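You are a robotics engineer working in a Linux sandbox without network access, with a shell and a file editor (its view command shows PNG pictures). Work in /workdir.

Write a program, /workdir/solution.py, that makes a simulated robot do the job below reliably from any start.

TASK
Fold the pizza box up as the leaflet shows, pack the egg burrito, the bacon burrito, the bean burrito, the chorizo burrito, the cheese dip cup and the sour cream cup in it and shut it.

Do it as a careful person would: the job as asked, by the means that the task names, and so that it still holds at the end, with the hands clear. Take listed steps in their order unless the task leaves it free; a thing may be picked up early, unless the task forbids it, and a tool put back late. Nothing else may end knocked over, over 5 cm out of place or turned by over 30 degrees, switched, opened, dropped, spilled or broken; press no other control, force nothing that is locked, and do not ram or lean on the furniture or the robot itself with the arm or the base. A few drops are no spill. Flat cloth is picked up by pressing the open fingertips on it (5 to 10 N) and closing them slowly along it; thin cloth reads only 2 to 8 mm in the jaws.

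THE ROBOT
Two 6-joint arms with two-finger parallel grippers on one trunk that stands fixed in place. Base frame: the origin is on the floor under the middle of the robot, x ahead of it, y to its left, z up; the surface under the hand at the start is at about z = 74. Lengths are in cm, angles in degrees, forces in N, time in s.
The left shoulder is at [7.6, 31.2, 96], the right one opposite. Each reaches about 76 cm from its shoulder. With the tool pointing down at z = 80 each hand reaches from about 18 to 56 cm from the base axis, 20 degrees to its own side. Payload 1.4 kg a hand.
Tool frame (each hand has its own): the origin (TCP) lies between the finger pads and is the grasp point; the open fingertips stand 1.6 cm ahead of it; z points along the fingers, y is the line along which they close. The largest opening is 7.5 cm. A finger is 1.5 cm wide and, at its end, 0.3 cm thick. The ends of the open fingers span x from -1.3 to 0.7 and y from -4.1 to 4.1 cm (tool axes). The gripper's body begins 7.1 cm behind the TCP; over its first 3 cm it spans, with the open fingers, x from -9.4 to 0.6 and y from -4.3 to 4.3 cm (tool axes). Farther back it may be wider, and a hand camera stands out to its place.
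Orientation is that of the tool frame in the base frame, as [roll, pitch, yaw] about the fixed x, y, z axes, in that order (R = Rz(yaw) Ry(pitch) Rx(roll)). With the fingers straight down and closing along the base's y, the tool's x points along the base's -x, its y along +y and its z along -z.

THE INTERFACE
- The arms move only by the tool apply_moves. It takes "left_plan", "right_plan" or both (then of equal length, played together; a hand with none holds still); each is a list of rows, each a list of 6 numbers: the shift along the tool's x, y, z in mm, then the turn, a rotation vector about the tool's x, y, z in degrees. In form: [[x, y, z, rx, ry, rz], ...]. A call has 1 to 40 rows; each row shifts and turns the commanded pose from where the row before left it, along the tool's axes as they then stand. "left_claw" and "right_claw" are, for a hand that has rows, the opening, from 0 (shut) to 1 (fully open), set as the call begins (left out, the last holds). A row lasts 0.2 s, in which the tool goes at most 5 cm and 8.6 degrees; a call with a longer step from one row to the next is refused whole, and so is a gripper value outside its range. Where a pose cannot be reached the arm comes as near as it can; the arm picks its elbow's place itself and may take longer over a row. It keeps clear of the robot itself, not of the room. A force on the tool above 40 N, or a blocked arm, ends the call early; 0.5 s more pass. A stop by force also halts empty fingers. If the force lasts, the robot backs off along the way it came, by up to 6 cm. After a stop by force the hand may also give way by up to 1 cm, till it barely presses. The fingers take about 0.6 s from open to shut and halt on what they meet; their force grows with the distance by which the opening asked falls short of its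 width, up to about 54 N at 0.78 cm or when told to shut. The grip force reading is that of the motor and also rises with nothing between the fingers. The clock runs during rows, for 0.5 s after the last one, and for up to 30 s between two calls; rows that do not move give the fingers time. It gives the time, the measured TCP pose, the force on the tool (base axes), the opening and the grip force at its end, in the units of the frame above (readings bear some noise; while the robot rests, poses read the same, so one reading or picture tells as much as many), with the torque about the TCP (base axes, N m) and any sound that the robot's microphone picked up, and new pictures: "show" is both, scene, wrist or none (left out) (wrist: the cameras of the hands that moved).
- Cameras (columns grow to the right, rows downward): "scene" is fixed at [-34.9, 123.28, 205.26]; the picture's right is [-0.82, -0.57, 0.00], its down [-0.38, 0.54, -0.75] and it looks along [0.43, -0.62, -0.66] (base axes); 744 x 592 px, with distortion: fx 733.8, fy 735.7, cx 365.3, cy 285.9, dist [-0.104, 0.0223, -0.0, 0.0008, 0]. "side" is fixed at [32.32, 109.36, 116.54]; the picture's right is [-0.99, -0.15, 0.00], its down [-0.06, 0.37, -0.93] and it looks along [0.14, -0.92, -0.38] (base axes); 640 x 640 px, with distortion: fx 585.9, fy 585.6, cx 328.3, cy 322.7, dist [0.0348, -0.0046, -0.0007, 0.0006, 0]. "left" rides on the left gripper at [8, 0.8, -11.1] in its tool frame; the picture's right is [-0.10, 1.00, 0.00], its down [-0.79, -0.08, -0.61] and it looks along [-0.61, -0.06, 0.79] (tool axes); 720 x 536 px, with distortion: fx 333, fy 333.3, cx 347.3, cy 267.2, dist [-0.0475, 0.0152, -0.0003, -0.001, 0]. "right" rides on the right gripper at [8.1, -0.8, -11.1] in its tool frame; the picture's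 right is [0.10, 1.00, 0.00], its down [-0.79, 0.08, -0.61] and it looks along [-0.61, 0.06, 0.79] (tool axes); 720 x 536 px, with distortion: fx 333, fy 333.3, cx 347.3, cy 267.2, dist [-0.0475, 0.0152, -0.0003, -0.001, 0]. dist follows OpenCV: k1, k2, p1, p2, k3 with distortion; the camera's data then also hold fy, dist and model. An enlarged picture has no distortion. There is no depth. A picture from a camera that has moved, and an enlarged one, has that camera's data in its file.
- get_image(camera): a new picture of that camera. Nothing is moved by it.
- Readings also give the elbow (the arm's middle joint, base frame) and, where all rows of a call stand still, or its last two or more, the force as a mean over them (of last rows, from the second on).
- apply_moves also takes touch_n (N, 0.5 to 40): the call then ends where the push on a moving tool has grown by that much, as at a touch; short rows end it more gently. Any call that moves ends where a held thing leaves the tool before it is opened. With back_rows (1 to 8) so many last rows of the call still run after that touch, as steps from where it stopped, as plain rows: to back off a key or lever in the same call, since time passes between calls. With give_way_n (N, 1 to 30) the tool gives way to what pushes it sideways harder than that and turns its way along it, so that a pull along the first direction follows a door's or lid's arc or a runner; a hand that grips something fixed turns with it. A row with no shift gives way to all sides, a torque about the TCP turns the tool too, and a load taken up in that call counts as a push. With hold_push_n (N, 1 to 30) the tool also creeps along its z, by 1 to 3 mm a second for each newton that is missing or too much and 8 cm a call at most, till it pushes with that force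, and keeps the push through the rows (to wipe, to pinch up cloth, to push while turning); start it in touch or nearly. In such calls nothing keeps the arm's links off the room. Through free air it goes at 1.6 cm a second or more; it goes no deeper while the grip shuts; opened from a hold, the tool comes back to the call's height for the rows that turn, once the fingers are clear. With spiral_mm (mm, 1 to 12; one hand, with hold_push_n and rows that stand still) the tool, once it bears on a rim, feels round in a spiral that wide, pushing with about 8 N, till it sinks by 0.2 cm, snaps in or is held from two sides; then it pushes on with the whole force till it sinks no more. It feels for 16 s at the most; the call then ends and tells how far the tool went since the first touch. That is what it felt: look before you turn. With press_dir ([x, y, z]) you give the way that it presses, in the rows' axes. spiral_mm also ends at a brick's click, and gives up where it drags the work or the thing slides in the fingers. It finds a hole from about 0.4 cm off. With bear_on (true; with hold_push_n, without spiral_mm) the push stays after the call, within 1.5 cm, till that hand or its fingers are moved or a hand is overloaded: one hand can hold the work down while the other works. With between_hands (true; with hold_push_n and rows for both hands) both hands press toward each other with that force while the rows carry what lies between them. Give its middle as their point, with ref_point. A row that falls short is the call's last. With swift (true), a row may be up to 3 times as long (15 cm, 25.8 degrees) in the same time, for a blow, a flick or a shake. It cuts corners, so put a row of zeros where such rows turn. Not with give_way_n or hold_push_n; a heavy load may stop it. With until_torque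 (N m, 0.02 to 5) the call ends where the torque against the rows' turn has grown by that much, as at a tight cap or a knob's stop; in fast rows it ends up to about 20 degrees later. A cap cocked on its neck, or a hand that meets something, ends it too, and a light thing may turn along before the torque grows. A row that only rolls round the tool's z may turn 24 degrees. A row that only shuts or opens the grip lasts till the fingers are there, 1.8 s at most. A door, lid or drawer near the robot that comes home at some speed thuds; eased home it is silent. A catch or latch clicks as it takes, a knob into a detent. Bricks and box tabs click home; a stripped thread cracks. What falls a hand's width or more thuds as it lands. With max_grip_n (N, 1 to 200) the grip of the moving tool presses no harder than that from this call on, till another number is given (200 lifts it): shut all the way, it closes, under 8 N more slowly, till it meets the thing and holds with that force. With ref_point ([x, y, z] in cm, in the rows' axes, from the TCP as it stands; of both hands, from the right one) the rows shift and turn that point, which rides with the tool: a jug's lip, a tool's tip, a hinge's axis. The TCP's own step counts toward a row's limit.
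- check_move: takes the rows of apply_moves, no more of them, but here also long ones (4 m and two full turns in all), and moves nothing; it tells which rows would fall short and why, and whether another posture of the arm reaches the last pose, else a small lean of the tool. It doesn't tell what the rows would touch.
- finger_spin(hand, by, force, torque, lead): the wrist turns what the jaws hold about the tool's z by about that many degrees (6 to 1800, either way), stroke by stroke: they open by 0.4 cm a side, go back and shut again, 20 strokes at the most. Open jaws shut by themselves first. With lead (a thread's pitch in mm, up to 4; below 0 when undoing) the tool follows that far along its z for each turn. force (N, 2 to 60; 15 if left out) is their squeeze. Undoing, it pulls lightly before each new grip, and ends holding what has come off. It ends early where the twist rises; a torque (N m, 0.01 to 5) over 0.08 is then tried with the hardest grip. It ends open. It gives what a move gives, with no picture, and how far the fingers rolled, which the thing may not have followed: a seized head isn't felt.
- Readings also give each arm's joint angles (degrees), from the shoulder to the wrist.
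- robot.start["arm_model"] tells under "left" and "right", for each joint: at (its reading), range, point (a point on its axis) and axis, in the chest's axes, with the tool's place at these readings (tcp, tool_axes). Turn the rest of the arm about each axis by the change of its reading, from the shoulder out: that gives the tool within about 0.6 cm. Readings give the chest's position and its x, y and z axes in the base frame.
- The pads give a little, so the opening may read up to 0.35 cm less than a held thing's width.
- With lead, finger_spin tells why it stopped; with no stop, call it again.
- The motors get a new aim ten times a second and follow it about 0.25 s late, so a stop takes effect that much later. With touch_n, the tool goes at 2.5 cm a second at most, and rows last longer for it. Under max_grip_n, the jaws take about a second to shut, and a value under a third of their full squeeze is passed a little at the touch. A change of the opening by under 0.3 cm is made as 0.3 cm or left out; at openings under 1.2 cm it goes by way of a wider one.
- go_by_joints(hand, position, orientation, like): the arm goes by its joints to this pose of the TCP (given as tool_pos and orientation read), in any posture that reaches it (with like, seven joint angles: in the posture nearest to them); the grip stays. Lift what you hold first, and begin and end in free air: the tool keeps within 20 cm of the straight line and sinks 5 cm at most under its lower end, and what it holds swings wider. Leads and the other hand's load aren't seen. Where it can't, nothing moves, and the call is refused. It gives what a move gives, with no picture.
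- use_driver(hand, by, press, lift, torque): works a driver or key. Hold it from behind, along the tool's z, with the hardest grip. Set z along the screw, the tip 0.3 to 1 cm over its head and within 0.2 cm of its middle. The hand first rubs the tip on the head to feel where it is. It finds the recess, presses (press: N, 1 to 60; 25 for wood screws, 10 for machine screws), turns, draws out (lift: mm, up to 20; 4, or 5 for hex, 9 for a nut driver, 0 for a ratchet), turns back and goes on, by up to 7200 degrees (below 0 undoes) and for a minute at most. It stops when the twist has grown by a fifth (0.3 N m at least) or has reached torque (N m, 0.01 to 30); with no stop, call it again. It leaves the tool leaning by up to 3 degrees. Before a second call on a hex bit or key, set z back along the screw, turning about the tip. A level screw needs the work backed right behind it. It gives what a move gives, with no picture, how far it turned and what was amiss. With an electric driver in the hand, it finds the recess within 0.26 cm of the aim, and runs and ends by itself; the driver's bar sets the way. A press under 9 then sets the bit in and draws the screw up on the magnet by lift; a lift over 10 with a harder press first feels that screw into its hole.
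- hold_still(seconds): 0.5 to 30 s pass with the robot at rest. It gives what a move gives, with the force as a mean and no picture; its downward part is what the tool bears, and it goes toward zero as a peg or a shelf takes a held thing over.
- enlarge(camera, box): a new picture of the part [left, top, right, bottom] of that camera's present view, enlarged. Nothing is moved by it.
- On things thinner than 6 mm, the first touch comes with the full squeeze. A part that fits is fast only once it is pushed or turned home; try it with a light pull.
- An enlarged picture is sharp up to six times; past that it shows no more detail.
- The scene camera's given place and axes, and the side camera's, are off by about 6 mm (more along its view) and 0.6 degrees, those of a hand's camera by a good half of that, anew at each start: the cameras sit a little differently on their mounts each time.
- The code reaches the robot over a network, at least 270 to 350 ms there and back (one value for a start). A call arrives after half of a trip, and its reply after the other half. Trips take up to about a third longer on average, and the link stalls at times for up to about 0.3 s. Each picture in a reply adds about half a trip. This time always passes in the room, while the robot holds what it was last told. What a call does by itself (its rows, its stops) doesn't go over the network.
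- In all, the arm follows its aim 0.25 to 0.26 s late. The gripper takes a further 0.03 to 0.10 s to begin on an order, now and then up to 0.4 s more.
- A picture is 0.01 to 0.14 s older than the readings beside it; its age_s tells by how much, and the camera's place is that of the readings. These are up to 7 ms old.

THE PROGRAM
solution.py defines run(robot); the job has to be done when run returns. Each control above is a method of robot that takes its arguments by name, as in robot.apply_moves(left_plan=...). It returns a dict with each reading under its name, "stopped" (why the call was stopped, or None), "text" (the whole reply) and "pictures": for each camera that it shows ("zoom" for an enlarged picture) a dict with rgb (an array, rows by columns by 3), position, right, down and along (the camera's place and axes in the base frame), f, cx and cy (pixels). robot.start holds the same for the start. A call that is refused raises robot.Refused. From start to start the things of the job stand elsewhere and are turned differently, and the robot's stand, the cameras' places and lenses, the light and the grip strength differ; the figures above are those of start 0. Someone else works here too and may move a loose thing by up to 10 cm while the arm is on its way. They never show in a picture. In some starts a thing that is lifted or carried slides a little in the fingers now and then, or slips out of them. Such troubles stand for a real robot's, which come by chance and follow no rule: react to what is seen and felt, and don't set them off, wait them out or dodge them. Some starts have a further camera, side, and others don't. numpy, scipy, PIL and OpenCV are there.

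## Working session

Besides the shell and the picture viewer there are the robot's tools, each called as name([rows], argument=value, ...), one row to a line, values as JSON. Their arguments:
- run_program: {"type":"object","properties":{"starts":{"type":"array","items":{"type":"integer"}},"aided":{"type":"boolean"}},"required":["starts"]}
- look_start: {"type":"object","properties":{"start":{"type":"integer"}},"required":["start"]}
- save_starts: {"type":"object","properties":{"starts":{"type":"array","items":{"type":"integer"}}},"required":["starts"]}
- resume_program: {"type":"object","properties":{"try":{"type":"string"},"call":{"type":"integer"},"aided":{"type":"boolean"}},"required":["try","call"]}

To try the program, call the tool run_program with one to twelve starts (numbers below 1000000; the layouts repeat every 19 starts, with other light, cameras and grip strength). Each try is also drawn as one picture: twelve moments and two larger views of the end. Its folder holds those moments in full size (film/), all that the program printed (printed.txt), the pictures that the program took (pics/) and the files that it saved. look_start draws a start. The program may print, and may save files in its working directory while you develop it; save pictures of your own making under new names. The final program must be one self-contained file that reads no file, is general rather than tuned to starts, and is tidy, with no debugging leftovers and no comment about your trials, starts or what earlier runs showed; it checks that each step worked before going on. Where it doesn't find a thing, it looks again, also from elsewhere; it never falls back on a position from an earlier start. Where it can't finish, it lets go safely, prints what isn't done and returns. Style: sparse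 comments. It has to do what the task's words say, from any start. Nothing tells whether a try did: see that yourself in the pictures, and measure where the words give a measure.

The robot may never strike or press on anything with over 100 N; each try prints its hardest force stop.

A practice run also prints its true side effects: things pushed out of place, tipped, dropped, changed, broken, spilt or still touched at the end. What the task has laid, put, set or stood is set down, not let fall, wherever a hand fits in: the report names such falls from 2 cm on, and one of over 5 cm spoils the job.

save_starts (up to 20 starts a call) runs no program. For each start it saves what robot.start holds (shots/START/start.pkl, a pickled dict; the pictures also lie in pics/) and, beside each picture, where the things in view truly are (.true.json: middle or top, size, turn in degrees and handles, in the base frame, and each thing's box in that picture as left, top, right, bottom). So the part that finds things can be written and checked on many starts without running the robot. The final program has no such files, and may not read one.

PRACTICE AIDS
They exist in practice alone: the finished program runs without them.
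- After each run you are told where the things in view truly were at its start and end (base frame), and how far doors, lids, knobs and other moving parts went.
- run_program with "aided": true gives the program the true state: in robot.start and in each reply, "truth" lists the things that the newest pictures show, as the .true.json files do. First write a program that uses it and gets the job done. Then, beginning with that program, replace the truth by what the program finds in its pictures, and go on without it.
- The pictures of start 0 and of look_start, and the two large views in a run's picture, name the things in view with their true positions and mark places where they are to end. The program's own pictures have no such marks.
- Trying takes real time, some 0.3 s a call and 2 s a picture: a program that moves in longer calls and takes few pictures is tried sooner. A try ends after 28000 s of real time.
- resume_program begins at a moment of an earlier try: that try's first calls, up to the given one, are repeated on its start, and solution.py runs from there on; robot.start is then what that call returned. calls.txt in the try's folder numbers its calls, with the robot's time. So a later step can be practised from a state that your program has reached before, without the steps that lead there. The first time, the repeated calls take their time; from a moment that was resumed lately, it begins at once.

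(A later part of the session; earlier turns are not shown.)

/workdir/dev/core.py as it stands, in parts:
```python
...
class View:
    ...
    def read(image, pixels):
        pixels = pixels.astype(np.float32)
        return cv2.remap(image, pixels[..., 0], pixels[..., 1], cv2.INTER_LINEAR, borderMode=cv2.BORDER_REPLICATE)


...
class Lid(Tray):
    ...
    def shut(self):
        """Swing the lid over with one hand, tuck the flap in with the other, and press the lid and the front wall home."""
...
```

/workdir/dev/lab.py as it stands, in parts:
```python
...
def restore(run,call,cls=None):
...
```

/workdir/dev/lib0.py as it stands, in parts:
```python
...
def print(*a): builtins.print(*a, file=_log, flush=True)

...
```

```bash
cd /workdir; cat > dev/lint.py <<'EOF'
import ast,re,sys,builtins,collections
src=open('/workdir/dev/core.py').read(); tree=ast.parse(src)
words=collections.Counter(re.findall(r'[A-Za-z_]\w*',src))
for n in ast.walk(tree):
    if isinstance(n,(ast.FunctionDef,ast.ClassDef)) and words[n.name]<2 and n.name not in('run','__init__'): print('unused def',n.name)
    if isinstance(n,ast.FunctionDef):
        loads={x.id for x in ast.walk(n) if isinstance(x,ast.Name) and isinstance(x.ctx,ast.Load)}
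        for x in ast.walk(n):
            if isinstance(x,ast.Name) and isinstance(x.ctx,ast.Store) and x.id not in loads and x.id!='_': print('unused local',n.name,x.id)
            if isinstance(x,ast.arg) and x.arg not in loads and x.arg not in('self','_'): print('unused arg',n.name,x.arg)
stores={x.id for x in ast.walk(tree) if isinstance(x,ast.Name) and isinstance(x.ctx,ast.Store)}|{x.arg for x in ast.walk(tree) if isinstance(x,ast.arg)}|{n.name for n in ast.walk(tree) if isinstance(n,(ast.FunctionDef,ast.ClassDef,ast.ExceptHandler))}|{a.asname or a.name for n in ast.walk(tree) if isinstance(n,(ast.Import,ast.ImportFrom)) for a in n.names}
for x in ast.walk(tree):
    if isinstance(x,ast.Name) and x.id not in stores and not hasattr(builtins,x.id): print('undefined',x.id,x.lineno)
for n in tree.body:
    if isinstance(n,ast.Assign):
        for x in ast.walk(n):
            if isinstance(x,ast.Name) and isinstance(x.ctx,ast.Store) and words[x.id]<2: print('unused global',x.id)
attrs=collections.Counter((x.attr,type(x.ctx).__name__) for x in ast.walk(tree) if isinstance(x,ast.Attribute))
for (a,c) in attrs:
    if c=='Store' and (a,'Load') not in attrs: print('unused attr',a)
for i,l in enumerate(src.split('\n')):
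    if len(l)>140: print('long',i+1,len(l))
EOF
python3 dev/lint.py; cat > /tmp/t5.py <<'EOF'
import sys; sys.path.insert(0,'/workdir/dev')
from lab import *
s=restore('084_start27',690,Dry); print(s.spot,s.slope)
s.shut(); print('ok')
EOF
python3 /tmp/t5.py
```

```text
unused local sweep_way most
unused arg raise_lid held
unused arg fold_lid held
long 444 141
long 1452 143
long 1473 146
long 1483 152
long 1548 141
long 1606 145
long 1992 144
[ 39.7 -13.    0.7] 21.359350034894906
  inspect right () [ 39.7 -13.    0.7]
  inspect right ('lid', 'flap') [ 39.7 -13.    0.7]
ok
```

```bash
cd /workdir; python3 dev/lint.py; wc -l dev/core.py; ls dev/src
```

```text
unused local sweep_way most
unused arg raise_lid held
unused arg fold_lid held
long 444 141
long 1452 143
long 1473 146
long 1483 152
long 1548 141
long 1606 145
long 1992 144
2052 dev/core.py
1_geom.py
2_vision.py
3_arm.py
4_cell.py
5_eyes.py
6_hands.py
7_tray.py
8_lid.py
9_pack.py
z_job.py
```

```bash
cd /workdir; sed -n 1,520p dev/core.py
```

```text
"""Fold the pizza box as the leaflet shows, pack four burritos and two cups, and shut it."""
import math
import re
from collections import namedtuple
from contextlib import suppress

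import cv2
import numpy as np
from scipy.optimize import least_squares
from scipy.spatial.transform import Rotation

TABLE = 74.0
U, V, UP = np.eye(3)
DOWN = np.diag([-1., 1., -1.])
TIP = np.array([-.3, 0., 1.6])
BURRITOS = ('egg burrito', 'bacon burrito', 'bean burrito', 'chorizo burrito')
CUPS = ('cheese dip cup', 'sour cream cup')
SIZES = {**{name: np.array([11.2, 4.2, 3.6]) for name in BURRITOS}, **{name: np.array([4.4, 4.4, 3.5]) for name in CUPS}}


class Failed(Exception):
    """A step did not work."""


# ---------------------------------------------------------------- geometry

def turn(axis, degrees):
    v = np.asarray(axis, float) * np.radians(degrees)[..., None]
    return Rotation.from_rotvec(v.reshape(-1, 3)).as_matrix().reshape(*v.shape[:-1], 3, 3)


def rotvec(R):
    return np.degrees(Rotation.from_matrix(R.reshape(-1, 3, 3)).as_rotvec()).reshape(*R.shape[:-2], 3)


def pose(p=(0, 0, 0), R=np.eye(3)):
    p = np.asarray(p, float)
    T = np.zeros((*np.broadcast_shapes(p.shape[:-1], R.shape[:-2]), 4, 4))
    T[..., :3, :3], T[..., :3, 3], T[..., 3, 3] = R, p, 1
    return T


def pos(T):
    return T[..., :3, 3]


def rot(T):
    return T[..., :3, :3]


def spin(R, v):
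    return (R @ np.asarray(v, float)[..., None])[..., 0]


def at(T, p):
    return (p @ rot(T).T if T.ndim == 2 else spin(rot(T), p)) + pos(T)


def inverse(T):
    R = np.swapaxes(rot(T), -1, -2)
    return pose(-spin(R, pos(T)), R)


def norm(v):
    return np.linalg.norm(v, axis=-1)


def unit(v):
    return v / np.maximum(norm(v), 1e-9)[..., None]


def touch(point, R, spot=TIP):
    """The tool pose that puts a spot of the tool on the point."""
    return pose(np.asarray(point, float) - spin(R, spot), R)


def blend(A, B, share):
    share = np.asarray(share, float)[..., None]
    change = rotvec(np.swapaxes(rot(A), -1, -2) @ rot(B))
    return pose(pos(A) + (pos(B) - pos(A)) * share, rot(A) @ turn(change * share, 1.))


def flat(x, y, yaw, z=TABLE):
    return pose(np.stack(np.broadcast_arrays(x, y, z), -1), turn(UP, yaw))


def yaw_of(T):
    return math.degrees(math.atan2(T[1, 0], T[0, 0]))


def sin(degrees):
    return np.sin(np.radians(degrees))


def cos(degrees):
    return np.cos(np.radians(degrees))


def grid(*values):
    return [g.ravel().astype(float) for g in np.meshgrid(*values, indexing='ij')]


# ---------------------------------------------------------------- the blank

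def mirrored(half):
    return half + [(-x, y) for x, y in half[::-1]]


def flipped(outline):
    return [(-x, y) for x, y in outline[::-1]]


EAR = [(.35, 0), (5.45, 0), (5.45, 4.1), (4.4, 6.), (.35, 6.)]
WING = [(.45, 0), (19.8, 0), (18., 4.65), (5.8, 4.65), (4.1, 4), (2.55, 3), (1.4, 2), (.7, 1)]
# panel: parent, hinge point and heading on the parent, outline (along the hinge, outward)
PANELS = {
    'base': (None, (0, 0), 0, mirrored([(10.15, -10.66), (10.15, 10.66)])),
    'far side': ('base', (10.15, 0), -90, mirrored([(10.3, 0), (10.3, 5.55)])),
    'near side': ('base', (-10.15, 0), 90, mirrored([(10.3, 0), (10.3, 5.55)])),
    'far front ear': ('far side', (10.3, 0), -90, flipped(EAR)),
    'far back ear': ('far side', (-10.3, 0), 90, EAR),
    'near front ear': ('near side', (-10.3, 0), 90, EAR),
    'near back ear': ('near side', (10.3, 0), -90, flipped(EAR)),
    'front': ('base', (0, -10.66), 180, mirrored([(10.25, 0), (10.25, 5.48)])),
    'top': ('front', (0, 5.48), 0, mirrored([(10., 0), (10., .7)])),
    'inner': ('top', (0, .7), 0, mirrored([(9.9, 0), (9.7, 5.3)])),
    'back': ('base', (0, 10.66), 0, mirrored([(10.25, 0), (10.25, 5.5)])),
    'lid': ('back', (0, 5.5), 0, mirrored([(9.7, 0), (9.7, 20.3)])),
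    'far wing': ('lid', (9.7, 0), -90, flipped(WING)),
    'near wing': ('lid', (-9.7, 0), 90, WING),
    'flap': ('lid', (0, 20.3), 0, mirrored([(9.1, 0), (7.9, 4.75)])),
}
NAMES = list(PANELS)
SIDES, WINGS = ('near side', 'far side'), ('near wing', 'far wing')
FRONT_EARS, BACK_EARS = ('near front ear', 'far front ear'), ('near back ear', 'far back ear')
EARS = FRONT_EARS + BACK_EARS
FRONT, LID = ('front', 'top', 'inner'), ('back', 'lid', 'flap', *WINGS)
CARD = .15
LEAST = np.where(np.isin(NAMES, EARS), -45, 0)
MOUNTS = np.array([flat(*hinge, heading, 0 if parent else CARD) for parent, hinge, heading, _ in PANELS.values()])
OUTLINES = [np.array(panel[3], float) for panel in PANELS.values()]


def panel_frames(angles):
    """The panels' frames in the box frame (u away from the robot, v toward the lid)."""
    frames = MOUNTS @ pose(R=turn(U, angles))
    for i, (parent, *_) in enumerate(PANELS.values()):
        if parent:
            frames[..., i, :, :] = frames[..., NAMES.index(parent), :, :] @ frames[..., i, :, :]
    return frames


# ---------------------------------------------------------------- pictures

class View:
    """A picture from a hand's camera."""

    def __init__(self, picture, arm):
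        axes = np.column_stack([picture['right'], picture['down'], picture['along']])
        self.arm, self.reading, self.opening = arm, arm.reading, arm.opening
        self.given = inverse(arm.reading) @ pose(picture['position'], Rotation.from_matrix(axes).as_matrix())
        self.locate()
        self.focus = np.array([picture['f'], picture.get('fy') or picture['f']])
        self.middle = np.array([picture['cx'], picture['cy']])
        self.dist = np.zeros(5) if picture.get('dist') is None else np.asarray(picture['dist'], float)
        smooth = cv2.GaussianBlur(np.asarray(picture['rgb'], np.float32), (0, 0), .9) + 4
        self.light = np.log(smooth.mean(2))
        self.light -= np.percentile(self.light[::8, ::8], 85)
        self.warmth = np.log(smooth[..., 0] / smooth[..., 2])
        green = np.log(smooth[..., 1] ** 2 / (smooth[..., 0] * smooth[..., 2]))
        rough = cv2.GaussianBlur(np.minimum(np.hypot(*np.gradient(self.light)), .08), (0, 0), 2.5)
        self.looks = np.stack([self.warmth, green, self.light, rough], -1).astype(np.float16)

    def locate(self):
        self.tool, self.mount = self.arm.true(self.reading), pose(self.arm.shift) @ self.given

    def hide(self, middles, radii):
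        height, width = self.light.shape
        rays = unit(self.rays(np.stack(np.meshgrid(np.arange(2., width, 4), np.arange(2., height, 4)), -1)))
        middles = at(inverse(self.camera()), middles)
        ahead = middles[:, 2] > radii
        hidden = (rays @ middles[ahead].T > np.sqrt(norm(middles[ahead]) ** 2 - radii[ahead] ** 2)).any(-1)
        self.looks[cv2.resize(hidden.astype(np.uint8), (width, height), interpolation=cv2.INTER_NEAREST) > 0] = np.nan

    def sample(self, points):
        """Warmth, greenness, light and roughness at the points; NaN where they are not in view."""
        local = at(inverse(self.camera()), points)
        pixels = self.pixels(local)
        seen = self.inside(pixels, 1) & (local[..., 2] > 3)
        x, y = np.moveaxis(np.where(seen[..., None], pixels + .5, 0).astype(int), -1, 0)
        return np.moveaxis(np.where(seen[..., None], self.looks[y, x] - self.arm.white, np.nan), -1, 0)

    def card(self, points):
        """1 where card is seen, -1 where the table is, and 0 where neither."""
        warmth, green, light, _ = self.sample(points)
        return np.where((light > -.85) & (warmth < .8) & (abs(green) < .5), np.clip((warmth - .17) / .1, -1, 1), 0)

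    def camera(self, error=np.zeros(6)):
        return self.tool @ small_pose(error) @ self.mount

    def pixels(self, p):
        """Where points in the camera's frame appear."""
        xy = np.clip(p[..., :2] / np.maximum(p[..., 2:], 1e-3), -1.6, 1.6)
        x, y, r2 = xy[..., 0], xy[..., 1], (xy ** 2).sum(-1)
        k1, k2, p1, p2, k3 = self.dist[:5]
        skew = np.stack([2 * p1 * x * y + p2 * (r2 + 2 * x * x), p1 * (r2 + 2 * y * y) + 2 * p2 * x * y], -1)
        return (xy * (1 + r2 * (k1 + r2 * (k2 + r2 * k3)))[..., None] + skew) * self.focus + self.middle

    def rays(self, pixels):
        ray = np.concatenate([(pixels - self.middle) / self.focus, np.ones_like(pixels[..., :1], float)], -1)
        for _ in range(6):
            ray[..., :2] += (pixels - self.pixels(ray)) / self.focus
        return ray

    def inside(self, pixels, rim=3):
        return ((pixels > rim) & (pixels < np.array(self.light.shape[::-1]) - 1 - rim)).all(-1)

    @staticmethod
    def read(image, pixels):
        pixels = pixels.astype(np.float32)
        return cv2.remap(image, pixels[..., 0], pixels[..., 1], cv2.INTER_LINEAR, borderMode=cv2.BORDER_REPLICATE)


def small_pose(error):
    return pose(error[..., 3:], turn(error[..., :3], 1.))


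def edge_samples(step=.45):
    panel, point, along = [], [], []
    for i, outline in enumerate(OUTLINES):
        for a, b in zip(outline, np.roll(outline, -1, 0)):
            count = max(1, round(norm(b - a) / step))
            for share in (np.arange(count) + .5) / count:
                panel.append(i)
                point.append([*(a + (b - a) * share), 0])
                along.append([*unit(b - a), 0])
    return np.array(panel), np.array(point), np.array(along)


EDGE_PANEL, EDGE_POINT, EDGE_ALONG = edge_samples()
# A state is: the camera's error (6), the box's x, y, z, its tilts and yaw, and the panels' angles.
ERROR, PLACE, ANGLES = slice(0, 6), slice(6, 12), slice(12, None)


def box_pose(place):
    return pose(place[..., :3], turn(UP, place[..., 5]) @ turn(U, place[..., 3]) @ turn(V, place[..., 4]))


def place_of(spot):
    return np.array([spot[0], spot[1], TABLE, 0, 0, spot[2]], float)


def frames_in_camera(view, state):
    box = inverse(view.camera(state[..., ERROR])) @ box_pose(state[..., PLACE])
    return box[..., None, :, :] @ panel_frames(state[..., ANGLES])


def card_depth(frames, rays, eyes=np.zeros((1, 3))):
    """How far along each ray from its eye it meets card, in lengths of the ray."""
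    depth = np.full(len(rays), np.inf)
    for back, outline in zip(inverse(frames), OUTLINES):
        eye, way = at(back, eyes), rays @ rot(back).T
        far = -eye[:, 2] / np.where(abs(way[:, 2]) < 1e-9, 1e-9, way[:, 2])
        offset = (eye + way * far[:, None])[:, None, :2] - outline
        side = unit(np.roll(outline, -1, 0) - outline)
        within = (side[:, 0] * offset[..., 1] - side[:, 1] * offset[..., 0] > -.05).all(1)
        depth = np.where(within & (far > 0), np.minimum(depth, far), depth)
    return depth


def outline_in_view(view, frames):
    """The edge samples that stand against the background: panel, point on it, pixel and outward direction."""
    own = frames[EDGE_PANEL]
    point = at(own, EDGE_POINT)
    across = unit(np.cross(spin(rot(own), EDGE_ALONG), point))
    across *= np.sign((across * spin(rot(own), np.cross(EDGE_ALONG, UP))).sum(1))[:, None]
    local = EDGE_POINT + UP * CARD * np.sign((across * own[:, :3, 2]).sum(1))[:, None]
    point = at(own, local)
    pixel = view.pixels(point)
    tangent = unit(view.pixels(point + .1 * spin(rot(own), EDGE_ALONG)) - pixel)
    normal = tangent[:, ::-1] * [1, -1]
    normal *= np.sign((normal * (view.pixels(point + .1 * across) - pixel)).sum(1))[:, None]
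    free = np.isinf(card_depth(frames, point + .12 * across)) & np.isinf(card_depth(frames, point + .6 * across))
    keep = free & (point[:, 2] > 3) & view.inside(pixel)
    return EDGE_PANEL[keep], local[keep], pixel[keep], normal[keep]


def card_edges(view, pixel, normal, reach):
    """How much each place along the normals looks like the step from card to table, and whether it can be seen."""
    steps = np.arange(-reach - 2, reach + 3.)
    line = pixel[:, None] + normal[:, None] * steps[:, None]
    warmth, light = view.read(view.warmth, line), view.read(view.light, line)
    seen = view.inside(line[:, 4:]) & (light[:, 4:] > -.85)
    return np.clip((warmth[:, :-4] - warmth[:, 4:] - .1) / .25, 0, 2) * seen, seen


Fit = namedtuple('Fit', 'state doubt agree disagree')


def fit_box(view, start, spread, widths=(24, 16, 11, 7, 5, 3.5, 2.5, 2, 1.6)):
    """The state near the start that lays the box's outline on the picture."""
    state, free = start.copy(), np.flatnonzero(spread)
    agree = disagree = 0
    normal_matrix = np.diag(spread[free] ** -2.)
    for width in widths:
        panel, local, pixel, normal = outline_in_view(view, frames_in_camera(view, state))
        if len(panel) < 10:
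            break
        reach = int(width * 2.5) + 2
        steps = np.arange(-reach, reach + 1.)
        edge, seen = card_edges(view, pixel, normal, reach)
        peak = (edge ** .5 * np.exp(-.5 * (steps / width) ** 2)).argmax(1)
        near = edge ** 2 * (abs(steps - steps[peak, None]) <= 4)
        offset = near @ steps / (near.sum(1) + 1e-9)
        strength = np.minimum(np.sqrt(near.max(1)), 1)
        trials = np.tile(state, (len(free) + 1, 1))
        trials[np.arange(len(free)) + 1, free] += .02
        moved = view.pixels(at(frames_in_camera(view, trials)[:, panel], local))
        slope = ((moved[1:] - moved[0]) * normal).sum(-1).T / .02
        change = np.zeros(len(free))
        for _ in range(5):
            miss = offset - slope @ change
            weight = strength / (1 + (miss / width) ** 2) ** 2 / (width * 1.5) ** 2
            normal_matrix = slope.T @ (slope * weight[:, None]) + np.diag(spread[free] ** -2.)
            change = np.linalg.solve(normal_matrix, slope.T @ (weight * offset) + (start - state)[free] / spread[free] ** 2)
        state[free] += change
        good = (strength > .3) & (abs(miss) < 2)
        agree, disagree = good.sum(), (~good & seen[:, reach]).sum()
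    doubt = np.zeros((len(state), len(state)))
    doubt[np.ix_(free, free)] = np.linalg.inv(normal_matrix)
    return Fit(state, doubt, agree, disagree)


def mount_shift(view):
    """How far a hand's camera sits from its given place, from the two fingertips seen against the table."""
    tips = np.array([(.5, side * (view.opening / 2 + .18), 1.6) for side in (-1, 1)])
    seen = []
    for x, y in view.pixels(at(inverse(view.given), tips)).astype(int):
        patch = np.exp(view.light[y - 30:y + 40, x - 30:x + 30])
        ground, finger = np.median(patch[:12]), np.percentile(patch[-20:], 15)
        if finger > .6 * ground or patch[:12].min() < .75 * ground:
            return None
        rows, columns = np.nonzero(patch < (ground + finger) / 2)
        seen.append((x - 30 + columns[rows < rows.min() + 4].mean(), y - 30 + rows.min() - .5))
    rays = unit(view.rays(np.array(seen)) @ rot(view.given).T)
    sideways = np.eye(3) - rays[:, :, None] * rays[:, None]
    shift = np.linalg.solve(sideways.sum(0) + .005 * np.eye(3), spin(sideways, tips - pos(view.given)).sum(0))
    return shift if norm(shift) < 1.6 else None


def summit(score, spots, steps):
    """The best of the spots (x, y, yaw), refined, and its score."""
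    around = np.column_stack(grid(*[np.arange(-2, 3) if step else [0] for step in steps]))
    for scale in (.5, .2, .08, 0):
        scores = np.concatenate([score(flat(*part.T)[:, None]) for part in np.array_split(spots, len(spots) // 3000 + 1)])
        best = spots[scores > scores.max() - .01 * abs(scores.max()) - 1e-9].mean(0) if scale < .5 else spots[scores.argmax()]
        spots = best + around * steps * scale
    return best, scores.max()


CELL = .3
PATCH = np.column_stack(grid(range(-160, 160), range(-160, 160), [0])).reshape(320, 320, 3) * CELL
CORNERS = np.array([np.pad(np.pad(outline, ((0, 8 - len(outline)), (0, 0)), 'edge'), ((0, 0), (0, 1))) for outline in OUTLINES])


def cover_box(views, start, spread, random):
    """The box's place and angles, near the start, at which it hides most card and least table from the views."""
    middle, free = np.array([*start[:2], TABLE]) + V * 6, np.flatnonzero(spread)
    eyes = [pos(view.camera()) for view in views]
    cards = [(view.card(PATCH + middle) * np.minimum(35 / norm(PATCH + middle - eye), 1) ** 2 * CELL ** 2).astype(np.float32)
             for view, eye in zip(views, eyes)]

    def costs(states):
        total = 2 * np.log1p(((states - start)[:, free] / spread[free]) ** 2).sum(1)
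        corners = at((box_pose(states[:, :6])[:, None] @ panel_frames(states[:, 6:]))[:, :, None], CORNERS)
        for card, eye in zip(cards, eyes):
            ground = eye + (corners - eye) * (eye[2] - TABLE) / np.maximum(eye[2] - corners[..., 2:], 2)
            for i, outlines in enumerate((((ground - middle)[..., [1, 0]] / CELL + 160) * 16).astype(np.int32, order='C')):
                mask = np.zeros(card.shape, np.uint8)
                for outline in outlines:
                    cv2.fillConvexPoly(mask, outline, 1, shift=4)
                total[i] -= cv2.mean(card, mask)[0] * cv2.countNonZero(mask)
        return total

    pool = np.tile(start, (40, 1))
    pool[1:] += spread * random.normal(size=pool[1:].shape) * random.uniform(.5, 4, (39, 1))
    pool[:, 6:] = np.clip(pool[:, 6:], LEAST, 130)
    cost = costs(pool)
    for _ in range(70):
        best, one, other = pool[np.argsort(cost)[random.integers(6, size=40)]], *pool[random.integers(40, size=(2, 40))]
        trials = np.where(random.random(pool.shape) < .7, pool + (best - pool + one - other) * random.uniform(.3, .9, (40, 1)), pool)
        jumps = spread * random.standard_cauchy(pool.shape) * (random.random(pool.shape) < .5 / len(free))
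        trials = np.where(random.random(pool.shape) < .02, start, trials + np.clip(jumps, -10 * spread, 10 * spread))
        trials[:, 6:] = np.clip(trials[:, 6:], LEAST, 130)
        trial_cost = costs(trials)
        pool[trial_cost < cost], cost = trials[trial_cost < cost], np.minimum(cost, trial_cost)
    return pool[cost.argmin()]


LEAFLET = pose(R=turn(V, -60))
SKETCHES = np.array([(h, a, 0) for h in (22.6, 14.2) for a in (15.2, 5, -5.3, -15.6)] + [(5.2, a, 0) for a in (15.2, 2.5, -13.1)])


def find_leaflet(views):
    """The leaflet's foot from its eleven sketches, and how many of them the best view shows."""
    points = at(LEAFLET, (SKETCHES + np.array([0, 4.7, -4.7])[:, None, None] * V).reshape(-1, 3))

    def counts(T):
        warmth = np.array([view.sample(at(T, points))[0] for view in views]).reshape(len(views), -1, 3, len(SKETCHES))
        return np.nansum(np.clip((warmth[:, :, 0] - warmth[:, :, 1:].max(2)) / .2, -.5, 1), -1)

    spots = np.column_stack(grid(np.arange(44, 88, 1.5), np.arange(-30, 31, 1.5), range(-30, 31, 5)))
    spot = summit(lambda T: counts(T).sum(0), spots, (1.5, 1.5, 5))[0]
    return spot, counts(flat(*spot)[None, None]).max()


# Warmth and greenness of each thing's colour.
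TINTS = dict(zip(BURRITOS + CUPS, np.array([(1.15, .95), (.93, -.92), (-.16, 1.1), (1.2, .16), (1.1, .8), (-.05, .03)])))
LABEL = np.column_stack(grid((-1.9, -.7, .7, 1.9), (-1.1, 0, 1.1), [1.6]))
FOIL = np.column_stack(grid((2.8, 3.7, 4.6), (-1.2, 0, 1.2), [1.3]))
BESIDE = np.column_stack(grid((-4.5, -3, -1.5, 0, 1.5, 3, 4.5), (-2.7, 2.7), [0]))
RING = spin(turn(UP, np.arange(0, 360, 22.5)), U)


def tinted(name, warmth, green):
    along = (warmth * TINTS[name][0] + green * TINTS[name][1]) / norm(TINTS[name]) ** 2
    across = abs(warmth * TINTS[name][1] - green * TINTS[name][0]) / norm(TINTS[name]) ** 2
    return np.clip((along - .4) * 5, 0, 1) * np.clip((.4 * along - across) * 10, 0, 1)


def likeness(view, name, T):
    """How much the view looks like the thing at each pose (1 at most)."""
    if name in BURRITOS:
        eye = at(inverse(T), pos(view.camera())) - UP * 1.8
        T = T @ pose(UP * 1.8, turn(U, -np.degrees(np.arctan2(eye[..., 1], eye[..., 2]))))
        label, beside, *ends = (view.sample(at(T, points)) for points in (LABEL, BESIDE, FOIL, FOIL * [-1, 1, 1]))
        parts = [tinted(name, *label[:2]), 1 - np.maximum(np.clip(beside[3] / .05, 0, 1), tinted(name, *beside[:2])) * .5]
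        parts += [np.clip(foil[3] / .025, 0, 1) * (abs(foil[0]) < .3) * (abs(foil[1]) < .3) for foil in ends]
    else:
        middle, top, groove, rim, beside, far = (view.sample(at(T, RING * radius + UP * 3.5)) for radius in (.6, 1.4, 1.87, 2.1, 2.55, 5))
        if name == CUPS[0]:
            inner, step = tinted(name, *top[:2]) * tinted(name, *middle[:2]), np.clip((top[0] - rim[0]) / .8, 0, 1)
        else:
            inner = (abs(top[0]) < .2) * np.clip(2.6 + top[2] * 4, 0, 1) * np.clip(1.5 - abs(top[2] - np.roll(middle[2], 8, -1)) / .08, 0, 1)
            step = (.8 + .15 * np.clip((rim[2] - beside[2] - rim[0] + beside[0]) / .15, -1, 1)
                    + .15 * np.clip((top[2] + rim[2] - 2 * groove[2]) / .1, -1, 1))
        edge = np.clip((np.minimum(rim[3], np.roll(rim[3], 8, -1)) - .003) / .009, 0, 1)
        parts = [inner, step, edge, edge, 1 - np.clip(far[3] / .04, 0, 1) * .7]
    counts = [np.maximum(np.isfinite(part).sum(-1), .8 * part.shape[-1]) for part in parts]
    return np.prod([np.maximum(np.nansum(part, -1) / count, 0) for part, count in zip(parts, counts)], 0)


def on_leaflet(leaflet, eye, points):
    """Whether what shows at the points from the eye would be the leaflet."""
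    eye, points = at(inverse(leaflet[0]), eye), at(inverse(leaflet[0]), points)
    hits = eye + (points - eye) * eye[2] / np.maximum(eye[2] - points[:, 2:], 1e-6)
    return (points[:, 2] < 3) & (abs(hits[:, :2]) < leaflet[1][:2] + .5).all(1)


def find_item(view, name, middle, reach, leaflet):
    """The spot (x, y, yaw) within reach of the middle where the view shows the thing best, and how well."""
    x, y = grid(*[np.arange(m - r, m + r, .6) for m, r in zip(middle, np.broadcast_to(reach, 2))])
    tops = np.column_stack([x, y, x * 0 + TABLE + 3.4])
    warmth, green, light, _ = view.sample(tops)
    coloured = (abs(warmth) < .2) & (light > -.5) if name == CUPS[1] else tinted(name, warmth, green) > .3
    eye = pos(view.camera())
    likely = np.flatnonzero(coloured & (unit(eye - tops)[:, 2] > .45) & ~on_leaflet(leaflet, eye, tops))
    if not len(likely):
        return np.array([*middle[:2], 0.]), 0.
    spots = np.array([(x[i], y[i], yaw) for i in likely for yaw in (range(0, 180, 15) if name in BURRITOS else [0])])
    return summit(lambda T: likeness(view, name, T), spots, (.6, .6, 15 * (name in BURRITOS)))


# ---------------------------------------------------------------- the arms

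LOWEST = np.array([-148, -88, 2, -88, 2, -118.])
HIGHEST = np.array([173, 118, 175, 88, 178, 118.])
STIFFNESS = np.array([80, 80, 80, 10, 10, 10.])  # N m per radian
FRICTION = np.array([.25, .8, .55, .55, .5, .4])  # degrees by which a moving joint trails
FLANGE = np.array([[0, 0, 1.], [0, 1, 0], [-1, 0, 0]])
# Balls (x, y, z, radius) that cover a finger, the rest of the hand, and the links behind it.
FINGER = np.array([(-.3, .2, 1., .6), (-.4, .5, -.8, .9), (-.8, 1., -3, 1.3), (-3, .6, -3.8, 1.1),
                   (-1, 1.5, -6, 1.6), (-4.4, 1.5, -6.3, 1.6), (-7.8, 1.5, -6.8, 1.5)])
HAND = np.array([(x, y, -9, 2.) for x in (-7.8, -4.4, -1) for y in (-2.8, 2.8)]
                + [(-4.4, 0, -12, 3.8), (-4.4, 0, -16.6, 3.8), (4, 0, -11.5, 1.3), (9.2, .8, -12, 2.7)])
LINKS = {3: np.array([(0, 0, 0, 4.4), (7.2, 0, 4.8, 4.4)]),
         2: np.array([(0, 0, 0, 5.2), (3, 0, 6, 4.6)] + [(x, 0, 6, 4.8) for x in (8, 12, 16, 20)]),
         1: np.array([(0, 0, z, 5.) for z in (11, 16, 21)])}
TIP_BALLS, FINGER_BALLS, HAND_BALLS = 4, 2 * len(FINGER), 2 * len(FINGER) + len(HAND)


class Arm:
    """Kinematics and give of one arm, and what was last asked of it."""

    def __init__(self, name):
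        self.name, self.side = name, 1 if name == 'left' else -1
        self.base = np.array([6., 30. * self.side, 96.])
        self.aim = self.sent = self.reading = None
        self.opening, self.grip, self.twist = 7.5, 0., np.zeros(3)
        self.trail = np.zeros(6)
        self.offsets = np.zeros(6)  # true joint angles less their readings
        self.bias = np.zeros(3)  # what the last picture showed of the error that is left
        self.shift = np.zeros(3)  # the camera's place less its given place
        self.white = np.array([.1, 0, 0, 0])  # how the camera sees the table
        self.load, self.mount, self.astray = None, None, False

    @property
    def pose(self):
        return pose(self.bias) @ self.true(self.reading)

    @property
    def goal(self):
        return pose(self.bias) @ self.true(self.aim)

    def true(self, reading, offsets=None):
        return self.links(self.joints(reading)[0] + (self.offsets if offsets is None else offsets))[-1]

    def as_read(self, T):
        return self.links(self.joints(pose(-self.bias) @ T)[0] - self.offsets)[-1]
```

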